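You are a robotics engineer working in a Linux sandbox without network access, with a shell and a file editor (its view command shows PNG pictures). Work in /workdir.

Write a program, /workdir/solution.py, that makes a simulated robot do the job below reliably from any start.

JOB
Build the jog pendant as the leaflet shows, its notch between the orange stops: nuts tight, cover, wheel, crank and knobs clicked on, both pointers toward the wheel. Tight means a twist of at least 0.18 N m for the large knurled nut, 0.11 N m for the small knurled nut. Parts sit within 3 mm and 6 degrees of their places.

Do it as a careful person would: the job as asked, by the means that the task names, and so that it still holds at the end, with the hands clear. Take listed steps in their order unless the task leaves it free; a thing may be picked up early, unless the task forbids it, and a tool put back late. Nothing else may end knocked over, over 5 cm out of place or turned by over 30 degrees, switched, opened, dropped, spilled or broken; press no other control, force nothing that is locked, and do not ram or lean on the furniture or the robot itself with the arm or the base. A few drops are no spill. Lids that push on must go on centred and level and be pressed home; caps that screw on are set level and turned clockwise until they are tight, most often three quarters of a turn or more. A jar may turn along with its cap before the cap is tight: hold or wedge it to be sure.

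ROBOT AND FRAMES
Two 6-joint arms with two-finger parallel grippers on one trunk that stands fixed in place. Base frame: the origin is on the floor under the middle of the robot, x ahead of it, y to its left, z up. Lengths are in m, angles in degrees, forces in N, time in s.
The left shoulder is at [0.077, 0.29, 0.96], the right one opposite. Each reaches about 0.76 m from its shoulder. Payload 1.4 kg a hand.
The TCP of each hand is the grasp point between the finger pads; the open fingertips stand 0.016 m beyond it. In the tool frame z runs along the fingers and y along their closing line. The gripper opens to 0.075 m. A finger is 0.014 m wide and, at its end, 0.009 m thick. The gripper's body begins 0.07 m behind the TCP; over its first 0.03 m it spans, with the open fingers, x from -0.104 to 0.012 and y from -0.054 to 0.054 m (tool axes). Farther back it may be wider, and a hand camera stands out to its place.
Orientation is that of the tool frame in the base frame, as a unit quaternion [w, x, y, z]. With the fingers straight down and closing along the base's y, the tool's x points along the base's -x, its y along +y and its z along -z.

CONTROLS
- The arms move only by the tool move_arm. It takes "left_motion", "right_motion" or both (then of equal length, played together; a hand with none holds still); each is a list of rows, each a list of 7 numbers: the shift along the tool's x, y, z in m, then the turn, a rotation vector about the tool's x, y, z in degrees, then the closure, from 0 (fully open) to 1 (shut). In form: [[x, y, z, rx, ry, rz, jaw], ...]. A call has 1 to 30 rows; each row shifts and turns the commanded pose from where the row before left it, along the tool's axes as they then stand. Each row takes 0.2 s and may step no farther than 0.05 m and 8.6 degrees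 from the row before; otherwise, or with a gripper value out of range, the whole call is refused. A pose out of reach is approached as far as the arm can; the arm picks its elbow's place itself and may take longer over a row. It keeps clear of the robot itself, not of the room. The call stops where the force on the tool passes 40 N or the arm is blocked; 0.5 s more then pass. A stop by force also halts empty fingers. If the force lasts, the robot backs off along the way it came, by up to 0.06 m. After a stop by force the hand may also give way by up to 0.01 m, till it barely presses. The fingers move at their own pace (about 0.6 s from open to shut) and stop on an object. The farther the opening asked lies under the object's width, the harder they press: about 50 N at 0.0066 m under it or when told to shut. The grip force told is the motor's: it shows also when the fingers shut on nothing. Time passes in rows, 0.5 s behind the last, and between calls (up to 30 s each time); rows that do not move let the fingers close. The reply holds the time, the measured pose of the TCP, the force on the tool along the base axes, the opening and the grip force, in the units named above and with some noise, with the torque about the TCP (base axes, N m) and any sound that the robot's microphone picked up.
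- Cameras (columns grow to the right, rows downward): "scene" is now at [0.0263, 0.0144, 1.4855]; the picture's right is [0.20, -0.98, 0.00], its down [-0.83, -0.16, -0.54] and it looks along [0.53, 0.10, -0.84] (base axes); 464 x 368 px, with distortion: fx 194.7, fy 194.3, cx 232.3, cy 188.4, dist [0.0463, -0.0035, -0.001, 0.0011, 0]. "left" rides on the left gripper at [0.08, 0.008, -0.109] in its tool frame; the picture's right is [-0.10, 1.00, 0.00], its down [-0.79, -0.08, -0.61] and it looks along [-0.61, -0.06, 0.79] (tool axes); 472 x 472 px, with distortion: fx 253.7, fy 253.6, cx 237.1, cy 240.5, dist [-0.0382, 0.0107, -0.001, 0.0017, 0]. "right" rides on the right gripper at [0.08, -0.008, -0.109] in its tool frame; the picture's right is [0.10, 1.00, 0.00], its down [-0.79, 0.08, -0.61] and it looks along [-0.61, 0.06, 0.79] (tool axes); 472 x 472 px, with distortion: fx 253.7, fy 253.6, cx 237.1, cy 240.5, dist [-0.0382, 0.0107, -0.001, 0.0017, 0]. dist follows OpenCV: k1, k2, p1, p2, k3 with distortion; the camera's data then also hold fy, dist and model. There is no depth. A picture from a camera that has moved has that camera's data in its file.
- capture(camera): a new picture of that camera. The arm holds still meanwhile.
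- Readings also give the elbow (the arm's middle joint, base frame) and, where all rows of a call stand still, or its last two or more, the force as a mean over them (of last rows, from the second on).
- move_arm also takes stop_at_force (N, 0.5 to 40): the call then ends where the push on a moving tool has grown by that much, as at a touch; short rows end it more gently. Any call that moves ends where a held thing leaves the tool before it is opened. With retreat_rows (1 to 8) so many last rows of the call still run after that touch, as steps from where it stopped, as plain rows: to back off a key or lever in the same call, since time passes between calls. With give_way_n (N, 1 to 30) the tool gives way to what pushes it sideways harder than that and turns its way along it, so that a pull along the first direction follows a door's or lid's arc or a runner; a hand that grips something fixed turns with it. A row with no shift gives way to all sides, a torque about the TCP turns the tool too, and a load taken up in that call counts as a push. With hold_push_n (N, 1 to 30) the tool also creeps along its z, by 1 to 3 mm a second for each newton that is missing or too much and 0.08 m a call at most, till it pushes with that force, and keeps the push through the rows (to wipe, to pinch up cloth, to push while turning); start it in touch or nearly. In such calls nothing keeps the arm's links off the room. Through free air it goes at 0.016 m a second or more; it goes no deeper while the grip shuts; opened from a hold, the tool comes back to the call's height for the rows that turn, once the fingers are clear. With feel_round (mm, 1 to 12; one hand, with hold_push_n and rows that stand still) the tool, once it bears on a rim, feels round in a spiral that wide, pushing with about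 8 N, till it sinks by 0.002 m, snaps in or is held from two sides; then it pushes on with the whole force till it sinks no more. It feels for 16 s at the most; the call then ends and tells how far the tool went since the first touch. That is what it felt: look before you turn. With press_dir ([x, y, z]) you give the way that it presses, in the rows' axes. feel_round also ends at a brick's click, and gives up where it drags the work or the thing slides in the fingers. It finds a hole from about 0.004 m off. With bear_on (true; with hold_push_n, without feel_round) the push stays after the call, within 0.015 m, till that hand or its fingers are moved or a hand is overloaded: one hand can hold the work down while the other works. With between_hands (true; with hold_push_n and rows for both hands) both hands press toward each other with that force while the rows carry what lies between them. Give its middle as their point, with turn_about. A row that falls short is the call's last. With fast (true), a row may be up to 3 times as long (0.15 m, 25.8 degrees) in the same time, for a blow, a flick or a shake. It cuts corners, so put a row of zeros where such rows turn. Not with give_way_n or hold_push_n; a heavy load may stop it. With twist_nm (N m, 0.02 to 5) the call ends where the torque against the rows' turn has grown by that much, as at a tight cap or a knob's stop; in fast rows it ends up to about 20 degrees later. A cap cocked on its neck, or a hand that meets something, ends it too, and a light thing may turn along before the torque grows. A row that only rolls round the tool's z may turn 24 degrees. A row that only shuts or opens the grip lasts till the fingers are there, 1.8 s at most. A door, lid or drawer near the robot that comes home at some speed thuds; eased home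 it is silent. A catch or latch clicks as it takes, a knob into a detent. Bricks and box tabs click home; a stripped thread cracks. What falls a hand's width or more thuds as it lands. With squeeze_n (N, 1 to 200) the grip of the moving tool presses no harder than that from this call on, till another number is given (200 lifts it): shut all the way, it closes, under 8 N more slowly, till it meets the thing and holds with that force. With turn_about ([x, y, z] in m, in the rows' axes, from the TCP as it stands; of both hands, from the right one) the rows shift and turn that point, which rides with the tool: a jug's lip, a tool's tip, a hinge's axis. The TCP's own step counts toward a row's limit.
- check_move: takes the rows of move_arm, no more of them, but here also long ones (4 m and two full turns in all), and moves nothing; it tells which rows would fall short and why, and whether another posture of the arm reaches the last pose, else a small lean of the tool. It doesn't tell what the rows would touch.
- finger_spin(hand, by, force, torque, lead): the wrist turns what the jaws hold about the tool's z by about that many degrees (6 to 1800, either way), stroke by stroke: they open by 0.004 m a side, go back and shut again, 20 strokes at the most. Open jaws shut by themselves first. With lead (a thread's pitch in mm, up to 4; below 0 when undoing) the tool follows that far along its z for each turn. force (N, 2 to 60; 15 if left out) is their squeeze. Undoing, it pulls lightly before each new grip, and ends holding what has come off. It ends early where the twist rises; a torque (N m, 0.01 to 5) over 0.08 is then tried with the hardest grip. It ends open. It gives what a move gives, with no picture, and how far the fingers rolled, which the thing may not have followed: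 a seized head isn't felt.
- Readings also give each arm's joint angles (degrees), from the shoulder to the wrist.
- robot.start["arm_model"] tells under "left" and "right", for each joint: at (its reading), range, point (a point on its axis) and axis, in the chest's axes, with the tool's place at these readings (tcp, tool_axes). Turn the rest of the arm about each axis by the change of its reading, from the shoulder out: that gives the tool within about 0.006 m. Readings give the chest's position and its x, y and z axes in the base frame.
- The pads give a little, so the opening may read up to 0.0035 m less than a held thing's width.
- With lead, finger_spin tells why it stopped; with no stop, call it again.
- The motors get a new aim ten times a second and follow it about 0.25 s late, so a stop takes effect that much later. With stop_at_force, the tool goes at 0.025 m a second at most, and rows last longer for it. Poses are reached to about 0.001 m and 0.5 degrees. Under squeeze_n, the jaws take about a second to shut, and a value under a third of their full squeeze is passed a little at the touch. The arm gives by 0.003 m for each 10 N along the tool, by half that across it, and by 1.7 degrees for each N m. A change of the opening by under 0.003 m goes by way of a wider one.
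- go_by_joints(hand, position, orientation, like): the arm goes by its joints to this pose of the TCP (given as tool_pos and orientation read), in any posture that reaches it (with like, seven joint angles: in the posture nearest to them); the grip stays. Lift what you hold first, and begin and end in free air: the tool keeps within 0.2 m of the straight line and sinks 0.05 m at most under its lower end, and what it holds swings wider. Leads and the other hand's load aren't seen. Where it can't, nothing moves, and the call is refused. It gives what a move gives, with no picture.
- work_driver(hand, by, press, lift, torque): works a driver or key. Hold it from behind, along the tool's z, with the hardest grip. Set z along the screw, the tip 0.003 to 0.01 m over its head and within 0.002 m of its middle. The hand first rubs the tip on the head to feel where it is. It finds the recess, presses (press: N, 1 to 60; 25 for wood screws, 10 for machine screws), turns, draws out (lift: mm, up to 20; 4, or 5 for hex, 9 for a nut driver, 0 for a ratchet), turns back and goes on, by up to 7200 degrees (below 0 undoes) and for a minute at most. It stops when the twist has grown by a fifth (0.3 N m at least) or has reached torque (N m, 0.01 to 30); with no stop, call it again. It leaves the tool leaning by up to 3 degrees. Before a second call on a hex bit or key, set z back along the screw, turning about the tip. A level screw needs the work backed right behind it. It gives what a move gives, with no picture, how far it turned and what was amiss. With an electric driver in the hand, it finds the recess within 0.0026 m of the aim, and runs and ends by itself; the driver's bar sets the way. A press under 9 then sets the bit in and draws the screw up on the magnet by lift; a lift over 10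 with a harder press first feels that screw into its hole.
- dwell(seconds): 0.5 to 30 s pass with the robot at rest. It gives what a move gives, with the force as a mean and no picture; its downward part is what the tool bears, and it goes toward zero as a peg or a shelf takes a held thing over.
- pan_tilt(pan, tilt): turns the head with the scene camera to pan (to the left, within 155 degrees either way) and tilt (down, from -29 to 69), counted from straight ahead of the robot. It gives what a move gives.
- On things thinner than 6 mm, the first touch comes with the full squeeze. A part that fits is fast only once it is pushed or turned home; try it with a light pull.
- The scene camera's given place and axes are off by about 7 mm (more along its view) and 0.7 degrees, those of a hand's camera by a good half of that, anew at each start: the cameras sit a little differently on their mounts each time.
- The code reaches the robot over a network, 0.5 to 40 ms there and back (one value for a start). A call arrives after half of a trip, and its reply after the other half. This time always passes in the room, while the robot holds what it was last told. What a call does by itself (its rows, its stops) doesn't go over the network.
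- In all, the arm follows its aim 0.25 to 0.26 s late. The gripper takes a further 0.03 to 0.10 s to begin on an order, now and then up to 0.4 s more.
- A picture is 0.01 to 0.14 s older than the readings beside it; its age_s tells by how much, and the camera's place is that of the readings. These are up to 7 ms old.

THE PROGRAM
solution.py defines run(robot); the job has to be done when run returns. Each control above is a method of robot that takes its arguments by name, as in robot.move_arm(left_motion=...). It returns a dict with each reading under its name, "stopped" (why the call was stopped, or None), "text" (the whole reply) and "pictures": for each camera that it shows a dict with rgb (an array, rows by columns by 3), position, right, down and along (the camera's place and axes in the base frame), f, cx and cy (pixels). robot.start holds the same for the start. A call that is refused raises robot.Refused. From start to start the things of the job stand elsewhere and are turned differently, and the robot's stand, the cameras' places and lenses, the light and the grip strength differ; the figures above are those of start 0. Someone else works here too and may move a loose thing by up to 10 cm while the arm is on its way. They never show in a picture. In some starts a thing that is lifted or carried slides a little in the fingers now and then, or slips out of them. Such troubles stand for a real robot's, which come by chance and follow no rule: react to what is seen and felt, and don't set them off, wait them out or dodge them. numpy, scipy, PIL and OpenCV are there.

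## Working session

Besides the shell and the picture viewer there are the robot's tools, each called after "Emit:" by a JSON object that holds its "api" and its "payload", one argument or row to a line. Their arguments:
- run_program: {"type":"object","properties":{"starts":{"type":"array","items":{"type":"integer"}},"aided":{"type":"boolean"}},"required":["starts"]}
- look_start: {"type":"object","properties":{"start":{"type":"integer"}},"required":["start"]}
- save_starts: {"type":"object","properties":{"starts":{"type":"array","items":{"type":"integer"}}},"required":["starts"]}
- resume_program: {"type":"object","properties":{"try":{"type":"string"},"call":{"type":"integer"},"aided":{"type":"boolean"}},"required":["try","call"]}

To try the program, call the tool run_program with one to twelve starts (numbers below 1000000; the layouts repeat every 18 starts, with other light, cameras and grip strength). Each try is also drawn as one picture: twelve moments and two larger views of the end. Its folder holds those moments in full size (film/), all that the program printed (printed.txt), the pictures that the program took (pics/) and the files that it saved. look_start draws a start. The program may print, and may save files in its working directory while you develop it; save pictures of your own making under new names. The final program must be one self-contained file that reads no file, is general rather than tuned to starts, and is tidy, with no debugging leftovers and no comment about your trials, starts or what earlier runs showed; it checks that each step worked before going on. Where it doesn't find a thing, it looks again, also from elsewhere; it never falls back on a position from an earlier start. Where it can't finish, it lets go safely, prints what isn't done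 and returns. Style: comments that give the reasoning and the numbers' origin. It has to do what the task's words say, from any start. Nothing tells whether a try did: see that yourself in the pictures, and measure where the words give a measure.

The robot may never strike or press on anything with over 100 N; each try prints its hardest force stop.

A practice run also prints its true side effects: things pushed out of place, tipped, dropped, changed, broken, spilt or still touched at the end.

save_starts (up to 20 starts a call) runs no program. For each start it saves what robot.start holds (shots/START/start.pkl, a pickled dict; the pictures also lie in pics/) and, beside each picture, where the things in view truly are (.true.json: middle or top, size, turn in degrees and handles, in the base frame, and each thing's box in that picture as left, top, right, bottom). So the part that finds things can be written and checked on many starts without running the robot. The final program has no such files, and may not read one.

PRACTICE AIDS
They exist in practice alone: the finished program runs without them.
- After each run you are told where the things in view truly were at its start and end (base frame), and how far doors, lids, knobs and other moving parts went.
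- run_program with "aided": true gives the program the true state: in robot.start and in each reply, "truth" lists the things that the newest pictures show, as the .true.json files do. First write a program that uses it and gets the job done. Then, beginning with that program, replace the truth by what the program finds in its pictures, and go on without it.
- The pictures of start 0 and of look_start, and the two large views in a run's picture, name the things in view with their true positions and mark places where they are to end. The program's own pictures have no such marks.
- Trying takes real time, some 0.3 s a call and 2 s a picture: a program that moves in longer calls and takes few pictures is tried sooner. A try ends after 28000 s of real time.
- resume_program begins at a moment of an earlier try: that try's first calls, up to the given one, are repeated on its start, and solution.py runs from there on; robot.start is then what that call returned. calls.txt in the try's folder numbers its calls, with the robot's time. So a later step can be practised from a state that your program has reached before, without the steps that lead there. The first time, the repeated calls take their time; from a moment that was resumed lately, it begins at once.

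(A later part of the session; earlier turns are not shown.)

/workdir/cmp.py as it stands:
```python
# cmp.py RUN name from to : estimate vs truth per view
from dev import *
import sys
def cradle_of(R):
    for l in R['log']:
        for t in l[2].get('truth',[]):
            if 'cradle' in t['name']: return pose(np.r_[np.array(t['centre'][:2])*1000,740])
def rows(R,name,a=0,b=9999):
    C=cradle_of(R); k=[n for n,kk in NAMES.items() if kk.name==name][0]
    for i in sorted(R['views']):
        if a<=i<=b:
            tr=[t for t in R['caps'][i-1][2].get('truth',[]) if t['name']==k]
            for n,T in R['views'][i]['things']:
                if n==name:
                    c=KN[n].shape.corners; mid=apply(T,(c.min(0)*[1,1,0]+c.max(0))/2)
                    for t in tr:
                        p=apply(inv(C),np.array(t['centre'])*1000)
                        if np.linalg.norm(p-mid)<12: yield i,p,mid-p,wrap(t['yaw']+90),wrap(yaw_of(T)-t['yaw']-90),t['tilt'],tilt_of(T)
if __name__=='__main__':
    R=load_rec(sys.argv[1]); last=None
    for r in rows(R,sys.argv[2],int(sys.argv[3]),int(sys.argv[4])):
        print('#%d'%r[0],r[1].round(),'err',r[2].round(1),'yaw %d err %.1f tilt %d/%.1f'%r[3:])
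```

Emit:
{"api": "run_program", "payload": {
  "starts": [36,37,38,39,40,41],
  "aided": true
}}

```text
start 36: the program ran to its end; ended at 2373 s after 1531 calls; force stops 0; side effects: none; picture: runs/036_start36/film.png
truly, at the start (base frame, m): back shell middle [0.497, 0.197, 0.749], turned -94.0 degrees; circuit board middle [0.616, 0.274, 0.749], turned 23.0 degrees; round encoder middle [0.598, 0.035, 0.763], turned -24.0 degrees; rotary switch middle [0.663, 0.052, 0.76], turned -23.0 degrees; rotary switch middle [0.478, 0.364, 0.76], turned -60.0 degrees; cable gland middle [0.423, 0.379, 0.747], turned 69.0 degrees; scale ring middle [0.393, -0.11, 0.745], turned -97.0 degrees; front cover middle [0.448, -0.022, 0.746], turned -87.0 degrees; large knurled nut middle [0.429, -0.113, 0.748], turned 62.0 degrees; hand wheel middle [0.513, -0.101, 0.747], turned -82.0 degrees; crank handle middle [0.587, -0.125, 0.753], turned 152.0 degrees; small knurled nut middle [0.462, -0.16, 0.744], turned -20.0 degrees; small knurled nut middle [0.533, -0.179, 0.744], turned -121.0 degrees; selector knob middle [0.561, -0.014, 0.748], turned -85.0 degrees; selector knob middle [0.661, 0.006, 0.748], turned -90.0 degrees; ring peg middle [0.364, -0.137, 0.748], turned -77.0 degrees
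truly, at the end (base frame, m): back shell middle [0.45, 0.08, 0.763], turned -90.0 degrees; cable gland middle [0.361, 0.08, 0.765], turned -90.0 degrees; scale ring middle [0.495, 0.08, 0.788], turned -24.0 degrees; front cover middle [0.45, 0.08, 0.779], turned -91.0 degrees; large knurled nut middle [0.496, 0.079, 0.795], turned 33.0 degrees; hand wheel middle [0.496, 0.079, 0.807], turned -91.0 degrees; crank handle middle [0.495, 0.064, 0.819], turned 167.0 degrees; small knurled nut middle [0.406, 0.081, 0.789], turned 17.0 degrees; small knurled nut middle [0.44, 0.08, 0.789], turned -87.0 degrees; selector knob middle [0.406, 0.081, 0.801], turned -92.0 degrees; selector knob middle [0.44, 0.08, 0.801], turned -90.0 degrees; board rest middle [0.425, 0.29, 0.748], turned -90.0 degrees; crank block middle [0.38, -0.21, 0.747], turned -90.0 degrees; ring peg middle [0.364, -0.137, 0.748], turned -77.0 degrees; assembly cradle middle [0.45, 0.08, 0.752], turned -90.0 degrees; pendant cord middle [0.589, -0.537, 1.065]
Mishap: a part has sprung off.
The pendant is built.
real 2675 cpu 332

start 37: the program ran to its end; ended at 2355 s after 1474 calls; force stops 0; side effects: none; picture: runs/036_start37/film.png
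truly, at the start (base frame, m): back shell middle [0.447, 0.16, 0.749], turned -92.0 degrees; circuit board middle [0.407, 0.379, 0.749], turned -96.0 degrees; round encoder middle [0.577, 0.355, 0.763], turned 45.0 degrees; rotary switch middle [0.516, 0.251, 0.76], turned -25.0 degrees; rotary switch middle [0.615, 0.25, 0.76], turned 113.0 degrees; cable gland middle [0.586, 0.181, 0.747], turned 9.0 degrees; scale ring middle [0.377, -0.298, 0.75], turned -162.0 degrees; front cover middle [0.419, -0.071, 0.746], turned -89.0 degrees; large knurled nut middle [0.534, -0.072, 0.744], turned 126.0 degrees; hand wheel middle [0.544, -0.162, 0.747], turned -93.0 degrees; crank handle middle [0.438, -0.229, 0.753], turned -153.0 degrees; small knurled nut middle [0.48, -0.251, 0.744], turned -54.0 degrees; small knurled nut middle [0.437, -0.143, 0.744], turned 173.0 degrees; selector knob middle [0.595, -0.041, 0.748], turned -173.0 degrees; selector knob middle [0.485, -0.147, 0.748], turned 54.0 degrees; ring peg middle [0.385, -0.175, 0.748], turned -90.0 degrees
truly, at the end (base frame, m): back shell middle [0.45, 0.03, 0.763], turned -90.0 degrees; cable gland middle [0.361, 0.03, 0.765], turned -90.0 degrees; scale ring middle [0.496, 0.028, 0.788], turned -79.0 degrees; front cover middle [0.45, 0.03, 0.779], turned -91.0 degrees; large knurled nut middle [0.496, 0.028, 0.795], turned 117.0 degrees; hand wheel middle [0.496, 0.029, 0.807], turned -91.0 degrees; crank handle middle [0.496, 0.013, 0.819], turned -140.0 degrees; small knurled nut middle [0.44, 0.03, 0.789], turned -11.0 degrees; small knurled nut middle [0.406, 0.031, 0.789], turned -134.0 degrees; selector knob middle [0.406, 0.031, 0.801], turned -92.0 degrees; selector knob middle [0.44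, 0.03, 0.801], turned -91.0 degrees; crank block middle [0.375, -0.254, 0.747], turned -80.0 degrees; board rest middle [0.425, 0.24, 0.748], turned -90.0 degrees; ring peg middle [0.385, -0.175, 0.748], turned -90.0 degrees; assembly cradle middle [0.45, 0.03, 0.752], turned -90.0 degrees; pendant cord middle [0.589, -0.587, 1.065]
Mishap: the cable gland is no longer where it was.
Mishap: the scale ring is no longer where it was.
Mishap: the right arm was stopped: stopped in row 9 (right hand): the held thing left the tool; the commanded pose is now the measured one.
Mishap: a part has sprung off.
The pendant is built.
real 2673 cpu 352

start 38: the program ran to its end; ended at 2092 s after 1345 calls; force stops 0; side effects: none; picture: runs/036_start38/film.png
truly, at the start (base frame, m): back shell middle [0.465, 0.484, 0.749], turned -85.0 degrees; circuit board middle [0.567, 0.36, 0.749], turned 3.0 degrees; round encoder middle [0.474, 0.24, 0.763], turned 128.0 degrees; rotary switch middle [0.451, 0.411, 0.76], turned 67.0 degrees; rotary switch middle [0.59, 0.097, 0.76], turned -68.0 degrees; cable gland middle [0.299, 0.213, 0.747], turned 88.0 degrees; scale ring middle [0.338, -0.198, 0.754], turned -50.0 degrees; front cover middle [0.383, 0.008, 0.746], turned -90.0 degrees; large knurled nut middle [0.388, -0.108, 0.744], turned -119.0 degrees; hand wheel middle [0.534, -0.089, 0.747], turned -91.0 degrees; crank handle middle [0.274, 0.098, 0.753], turned 39.0 degrees; small knurled nut middle [0.447, -0.112, 0.744], turned -103.0 degrees; small knurled nut middle [0.418, -0.051, 0.744], turned -84.0 degrees; selector knob middle [0.532, 0.062, 0.748], turned -129.0 degrees; selector knob middle [0.589, -0.016, 0.748], turned -77.0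 degrees; board rest middle [0.375, 0.34, 0.748], turned -90.0 degrees
truly, at the end (base frame, m): back shell middle [0.4, 0.13, 0.763], turned -90.0 degrees; cable gland middle [0.311, 0.131, 0.765], turned -90.0 degrees; scale ring middle [0.446, 0.131, 0.788], turned -54.0 degrees; front cover middle [0.4, 0.13, 0.779], turned -90.0 degrees; hand wheel middle [0.446, 0.131, 0.807], turned -91.0 degrees; crank handle middle [0.446, 0.115, 0.819], turned 70.0 degrees; small knurled nut middle [0.39, 0.13, 0.789], turned -82.0 degrees; small knurled nut middle [0.356, 0.13, 0.789], turned -63.0 degrees; selector knob middle [0.356, 0.13, 0.801], turned -90.0 degrees; selector knob middle [0.39, 0.13, 0.801], turned -90.0 degrees; board rest middle [0.375, 0.34, 0.748], turned -90.0 degrees; crank block middle [0.358, -0.218, 0.747], turned -94.0 degrees; assembly cradle middle [0.4, 0.13, 0.752], turned -90.0 degrees; handwheel pendant middle [0.41, -0.618, 1.022], turned -94.0 degrees; ring peg middle [0.335, -0.075, 0.748], turned -90.0 degrees; pendant cord middle [0.539, -0.487, 1.065]
The pendant is built.
real 2298 cpu 287

start 39: the program ran to its end; ended at 2473 s after 1591 calls; force stops 0; side effects: none; picture: runs/036_start39/film.png
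truly, at the start (base frame, m): back shell middle [0.511, 0.278, 0.749], turned -91.0 degrees; circuit board middle [0.446, 0.39, 0.765], turned -117.0 degrees; rotary switch middle [0.442, 0.53, 0.76], turned 92.0 degrees; cable gland middle [0.583, 0.156, 0.747], turned -3.0 degrees; scale ring middle [0.354, -0.17, 0.743], turned 130.0 degrees; front cover middle [0.415, 0.084, 0.746], turned -90.0 degrees; large knurled nut middle [0.461, -0.061, 0.744], turned -79.0 degrees; hand wheel middle [0.533, -0.012, 0.747], turned -117.0 degrees; crank handle middle [0.354, 0.029, 0.753], turned 39.0 degrees; small knurled nut middle [0.428, -0.111, 0.744], turned -84.0 degrees; small knurled nut middle [0.532, -0.107, 0.744], turned 138.0 degrees; selector knob middle [0.536, 0.084, 0.748], turned -82.0 degrees; selector knob middle [0.577, 0.045, 0.748], turned -94.0 degrees; step knob middle [0.402, -0.559, 1.001], turned to -0.0 degrees (shut 0.0, open -90.0); axis knob middle [0.431, -0.556, 1.03], turned to -0.0 degrees (shut 0.0, open -135.0); handwheel pendant middle [0.46, -0.568, 1.022], turned -94.0 degrees
truly, at the end (base frame, m): back shell middle [0.451, 0.18, 0.763], turned -90.0 degrees; cable gland middle [0.362, 0.18, 0.765], turned -90.0 degrees; scale ring middle [0.497, 0.179, 0.788], turned -92.0 degrees; front cover middle [0.451, 0.18, 0.779], turned -90.0 degrees; hand wheel middle [0.497, 0.18, 0.807], turned -91.0 degrees; crank handle middle [0.496, 0.165, 0.819], turned 24.0 degrees; small knurled nut middle [0.407, 0.18, 0.789], turned -96.0 degrees; small knurled nut middle [0.441, 0.18, 0.789], turned 128.0 degrees; selector knob middle [0.407, 0.18, 0.801], turned -90.0 degrees; selector knob middle [0.441, 0.18, 0.801], turned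 -89.0 degrees; assembly cradle middle [0.45, 0.18, 0.752], turned -90.0 degrees; handwheel pendant middle [0.46, -0.568, 1.022], turned -94.0 degrees; board rest middle [0.462, 0.409, 0.748], turned -105.0 degrees; crank block middle [0.38, -0.11, 0.747], turned -90.0 degrees; pendant cord middle [0.589, -0.437, 1.065]; ring peg middle [0.385, -0.025, 0.748], turned -90.0 degrees
truly, parts that move: step knob turns from 0 (shut) to -90 (open) degrees: -0 at the start, -0 to -0 on the way, -0 at the end; axis knob turns from 0 (shut) to -135 (open) degrees: -0 at the start, -0 to -0 on the way, -0 at the end
Mishap: the left hand's camera did not get a good sight of the cradle.
Mishap: the right arm was stopped: out of reach.
The pendant is built.
real 2731 cpu 333

start 40: the program ran to its end; ended at 2769 s after 1640 calls; force stops 0; side effects: none; picture: runs/036_start40/film.png
truly, at the start (base frame, m): back shell middle [0.397, 0.166, 0.749], turned -87.0 degrees; circuit board middle [0.471, 0.305, 0.765], turned -85.0 degrees; round encoder middle [0.533, 0.126, 0.763], turned 172.0 degrees; rotary switch middle [0.586, 0.332, 0.76], turned -138.0 degrees; rotary switch middle [0.53, 0.202, 0.76], turned 98.0 degrees; cable gland middle [0.356, 0.392, 0.747], turned 84.0 degrees; scale ring middle [0.461, -0.18, 0.743], turned 37.0 degrees; front cover middle [0.444, -0.083, 0.746], turned 92.0 degrees; large knurled nut middle [0.5, -0.16, 0.744], turned -107.0 degrees; hand wheel middle [0.565, -0.211, 0.747], turned -87.0 degrees; crank handle middle [0.437, -0.297, 0.746], turned -114.0 degrees; small knurled nut middle [0.444, -0.278, 0.744], turned -86.0 degrees; small knurled nut middle [0.6, -0.267, 0.744], turned -123.0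 degrees; selector knob middle [0.598, -0.06, 0.748], turned -84.0 degrees; selector knob middle [0.586, -0.013, 0.748], turned 83.0 degrees; ring peg middle [0.385, -0.175, 0.748], turned -90.0 degrees
truly, at the end (base frame, m): back shell middle [0.45, 0.03, 0.763], turned -90.0 degrees; circuit board middle [0.457, 0.03, 0.77], turned -90.0 degrees; round encoder middle [0.497, 0.03, 0.786], turned 95.0 degrees; rotary switch middle [0.441, 0.03, 0.783], turned 180.0 degrees; rotary switch middle [0.407, 0.03, 0.783], turned 180.0 degrees; cable gland middle [0.361, 0.03, 0.765], turned -90.0 degrees; scale ring middle [0.428, 0.126, 0.756], turned 44.0 degrees; front cover middle [0.467, 0.151, 0.746], turned 122.0 degrees; hand wheel middle [0.428, 0.126, 0.774], turned 122.0 degrees; crank handle middle [0.437, -0.297, 0.746], turned -114.0 degrees; small knurled nut middle [0.504, 0.174, 0.757], turned -154.0 degrees; small knurled nut middle [0.476, 0.156, 0.757], turned 144.0 degrees; selector knob middle [0.598, -0.06, 0.748], turned -84.0 degrees; selector knob middle [0.586, -0.013, 0.748], turned 83.0 degrees; crank block middle [0.38, -0.26, 0.747], turned -90.0 degrees; ring peg middle [0.385, -0.175, 0.748], turned -90.0 degrees
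truly, parts that move: step knob turns from 0 (shut) to -90 (open) degrees: -0 at the start, -0 to -0 on the way, -0 at the end; axis knob turns from 0 (shut) to -135 (open) degrees: -0 at the start, -0 to -0 on the way, -0 at the end
Mishap: the wheel does not go into its place.
Mishap: the left arm was stopped: stopped in row 5 (left hand): the held thing left the tool; the commanded pose is now the measured one.
Mishap: a part has sprung off and does not click on again.
Mishap: a part has sprung off and does not click on again.
Mishap: a part has sprung off and does not click on again.
Mishap: a part has sprung off and does not click on again.
Mishap: a part has sprung off and does not click on again.
Mishap: a part has sprung off and does not click on again.
Mishap: a part has sprung off and does not click on again.
Mishap: a part has sprung off and does not click on again.
Stopped, because a part has sprung off and does not click on again.
Not done: wheel, near knob, far knob, crank.
real 3010 cpu 358

start 41: the program ran to its end; ended at 2188 s after 1392 calls; force stops 0; side effects: none; picture: runs/036_start41/film.png
truly, at the start (base frame, m): back shell middle [0.39, 0.247, 0.749], turned -100.0 degrees; circuit board middle [0.395, 0.4, 0.762], turned -133.0 degrees; round encoder middle [0.526, 0.482, 0.763], turned -7.0 degrees; rotary switch middle [0.55, 0.42, 0.76], turned 86.0 degrees; rotary switch middle [0.524, 0.233, 0.76], turned 132.0 degrees; cable gland middle [0.547, 0.351, 0.747], turned -97.0 degrees; scale ring middle [0.563, -0.16, 0.743], turned -112.0 degrees; front cover middle [0.402, 0.019, 0.746], turned -88.0 degrees; large knurled nut middle [0.407, -0.092, 0.744], turned 103.0 degrees; hand wheel middle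 [0.48, -0.075, 0.747], turned 59.0 degrees; small knurled nut middle [0.405, -0.193, 0.744], turned -79.0 degrees; small knurled nut middle [0.481, -0.217, 0.744], turned 121.0 degrees; selector knob middle [0.513, 0.038, 0.748], turned -102.0 degrees; selector knob middle [0.576, 0.048, 0.748], turned -90.0 degrees; handwheel pendant middle [0.41, -0.618, 1.022], turned -94.0 degrees; assembly cradle middle [0.4, 0.13, 0.752], turned -90.0 degrees
truly, at the end (base frame, m): back shell middle [0.4, 0.13, 0.763], turned -90.0 degrees; cable gland middle [0.311, 0.13, 0.765], turned -90.0 degrees; scale ring middle [0.446, 0.129, 0.788], turned -82.0 degrees; front cover middle [0.4, 0.13, 0.779], turned -91.0 degrees; large knurled nut middle [0.446, 0.129, 0.795], turned 81.0 degrees; hand wheel middle [0.446, 0.129, 0.807], turned -92.0 degrees; crank handle middle [0.446, 0.114, 0.819], turned 139.0 degrees; small knurled nut middle [0.356, 0.13, 0.789], turned 76.0 degrees; small knurled nut middle [0.39, 0.13, 0.789], turned 143.0 degrees; selector knob middle [0.356, 0.13, 0.801], turned -90.0 degrees; selector knob middle [0.39, 0.13, 0.801], turned -90.0 degrees; board rest middle [0.354, 0.348, 0.748], turned -82.0 degrees; crank block middle [0.33, -0.16, 0.747], turned -90.0 degrees; assembly cradle middle [0.4, 0.13, 0.752], turned -90.0 degrees; ring peg middle [0.335, -0.075, 0.748], turned -90.0 degrees; pendant cord middle [0.539, -0.487, 1.065]
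The pendant is built.
real 2397 cpu 310
```

```bash
cd /workdir && ls runs | grep ^036 && grep -n -E "landed wheel|pressed|TROUBLE|Mishap|wheel" runs/036_start40/log.txt | head -80
```

```text
036_start36
036_start37
036_start38
036_start39
036_start40
036_start41
55:  67   87s   candidate hand wheel 0.67 [114.9 -241.3 7.8]
106:  67   87s found cover 0.74 wheel 0.67 block 0.63 l nut 0.63 shell 0.62 board 0.62 gland 0.60 knob 0.60 g peg 0.60 knob 0.59  ring 0.57 e nut 0.57 witch 0.53 witch 0.47 l nut 0.47 crank 0.44 | missing encoder board rest
308: 202  301s pressed 5 10.80
374: 258  387s pressed 5 10.90
494: 346  525s pressed 5 12.30
1320:1051 1746s inspect hand wheel 0.58 [3.0 -0.9 1.7 0.2 -0.2 1.2] tilt 0.08 [117.8 -242.3 9.5] #339
1321:1051 1746s trued hand wheel [0.8]
1323:1051 1746s relay hand wheel right 1.49 [-70.0 -95.0 0.0] 0.00 lean 10.00 tilt 0.00
1325:1054 1757s refit hand wheel 0.66 [118.3 -243.3 0.3] q=0.66 n=213 #340
1328:1056 1758s refit hand wheel 0.66 [117.6 -243.3 -0.8] q=0.66 n=209 #341
1331:1060 1763s refit hand wheel 0.67 [117.2 -243.0 -3.9] q=0.67 n=202 #342
1336:1062 1765s trued hand wheel [0.4]
1339:1064 1767s trued hand wheel [0.4]
1343:1070 1779s trued hand wheel [0.4]
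1348:1081 1797s inspect hand wheel 0.65 [-1.1 -0.6 2.3 0.3 -0.1 -2.1] tilt 0.31 [-65.4 -94.1 9.1] #347
1349:1081 1797s trued hand wheel [0.5 -0.0]
1351:1081 1797s errand wheel left 3.42 yaw -136.46 lean 10.00 open 59.60
1354:1085 1810s refit hand wheel 0.66 [-65.1 -93.9 0.9] q=0.66 n=215 #348
1358:1087 1812s refit hand wheel 0.63 [-65.1 -94.0 0.9] q=0.63 n=214 #349
1362:1089 1814s refit hand wheel 0.64 [-65.1 -94.0 1.0] q=0.64 n=214 #350
1366:1092 1818s refit hand wheel 0.60 [-65.2 -94.2 1.0] q=0.60 n=214 #351
1372:1094 1820s trued hand wheel [0.8]
1376:1096 1822s trued hand wheel [0.7]
1380:1102 1833s trued hand wheel [0.3]
1386:1104 1834s trued hand wheel [-0.5]
1392:1106 1836s trued hand wheel [-0.1]
1398:1109 1840s trued hand wheel [0.3]
1403:1111 1841s trued hand wheel [-0.1]
1405:1111 1841s landed wheel 1 [-0.3 -0.0 -1.1 -0.0 0.2 0.1] 3.00 aim [0.0 -0.0] home 0.96 stand 0.56
1406:1122 1852s pressed 11 15.70
1410:1128 1864s trued hand wheel [-0.3]
1415:1130 1866s trued hand wheel [-0.4]
1417:1130 1866s landed wheel 2 [-0.9 -0.7 -1.3 -0.7 -0.0 1.0] 1.80 aim [0.2 0.1] home 0.97 stand 0.52
1419:1141 1877s pressed 11 14.80
1423:1147 1888s trued hand wheel [0.1]
1428:1149 1889s trued hand wheel [0.0]
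1430:1149 1889s landed wheel 3 [-1.3 -0.4 -1.5 -0.7 -0.3 0.6] 1.20 aim [0.3 0.2] home 0.97 stand 0.66
1431:1160 1900s pressed 11 14.90
1435:1166 1911s trued hand wheel [-0.3]
1440:1168 1912s trued hand wheel [-0.2]
1442:1168 1912s landed wheel 4 [-1.4 -0.5 -1.8 -0.2 -0.4 0.7] 2.60 aim [0.5 0.3] home 0.96 stand 0.83
1443:1179 1923s pressed 11 14.70
1444:1180 1926s TROUBLE the wheel does not go into its place
1448:1189 1949s trued hand wheel [-0.6]
1450:1198 1964s TROUBLE the left arm was stopped: stopped in row 5 (left hand): the held thing left the tool; the commanded pose is now the measured one
1493:1255 2063s TROUBLE a part has sprung off and does not click on again
1533:1310 2163s TROUBLE a part has sprung off and does not click on again
1567:1361 2258s TROUBLE a part has sprung off and does not click on again
1604:1414 2360s TROUBLE a part has sprung off and does not click on again
1656:1481 2470s TROUBLE a part has sprung off and does not click on again
1696:1535 2569s TROUBLE a part has sprung off and does not click on again
1727:1586 2662s TROUBLE a part has sprung off and does not click on again
1761:1636 2761s TROUBLE a part has sprung off and does not click on again
```

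```bash
cd /workdir && python3 q41.py $(ls runs|grep ^036); wc -l src/*.py
```

```text
036_start36 S1074 S1074 | S1072 S1073 | S1083 1104(0.47/17) 1106(0.42/16) POP 1107(0.44/3)
036_start37 S1075 S1075 | S1079 S1080 | S1086 1092(0.52/11) 1103(0.40/14) POP 1106(0.43/3)
036_start38 S1077 S1077 | S1073 S1074 | S1085 1099(0.48/10) 1101(0.54/5) 1101(0.50/4)
036_start39 S1074 S1074 | S1080 S1080 | S1090 1101(0.50/16) 1103(0.44/16) 1104(0.49/4)
036_start40 S1075 S1077 | S1072 S1073 | S1083 1103(0.48/15) 1119(0.43/20) 1120(0.54/4) POP
036_start41 S1072 S1074 | S1079 S1079 | S1086 1113(0.37/18) 1114(0.48/9) 1115(0.50/10)
     9 src/0_head.py
   100 src/a_geom.py
   140 src/b_shape.py
   285 src/c_parts.py
   234 src/d_view.py
   373 src/df_find.py
   350 src/e_arm.py
   262 src/f_bench.py
   178 src/g_plan.py
   856 src/h_job.py
    72 src/z_dev.py
  2859 total
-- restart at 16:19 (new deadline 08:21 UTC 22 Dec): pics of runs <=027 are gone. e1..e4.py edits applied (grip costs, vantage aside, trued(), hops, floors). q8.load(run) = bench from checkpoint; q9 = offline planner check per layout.
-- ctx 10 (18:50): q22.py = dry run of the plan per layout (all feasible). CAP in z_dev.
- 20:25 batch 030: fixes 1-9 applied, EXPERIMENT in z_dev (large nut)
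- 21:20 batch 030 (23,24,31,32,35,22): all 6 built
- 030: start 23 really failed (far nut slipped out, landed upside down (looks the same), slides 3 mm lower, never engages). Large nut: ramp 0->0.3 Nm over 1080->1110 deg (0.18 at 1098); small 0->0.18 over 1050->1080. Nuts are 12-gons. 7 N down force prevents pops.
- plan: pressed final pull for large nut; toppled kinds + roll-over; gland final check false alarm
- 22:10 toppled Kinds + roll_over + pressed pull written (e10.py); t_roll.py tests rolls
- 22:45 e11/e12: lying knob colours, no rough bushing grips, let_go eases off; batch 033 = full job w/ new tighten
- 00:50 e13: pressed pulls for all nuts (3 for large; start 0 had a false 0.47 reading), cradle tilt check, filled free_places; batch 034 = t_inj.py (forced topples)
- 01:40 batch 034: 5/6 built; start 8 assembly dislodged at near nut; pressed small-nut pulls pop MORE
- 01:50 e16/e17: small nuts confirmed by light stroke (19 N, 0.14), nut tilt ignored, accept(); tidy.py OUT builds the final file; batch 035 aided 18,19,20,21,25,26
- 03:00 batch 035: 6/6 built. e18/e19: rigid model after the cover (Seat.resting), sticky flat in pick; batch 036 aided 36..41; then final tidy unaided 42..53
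```

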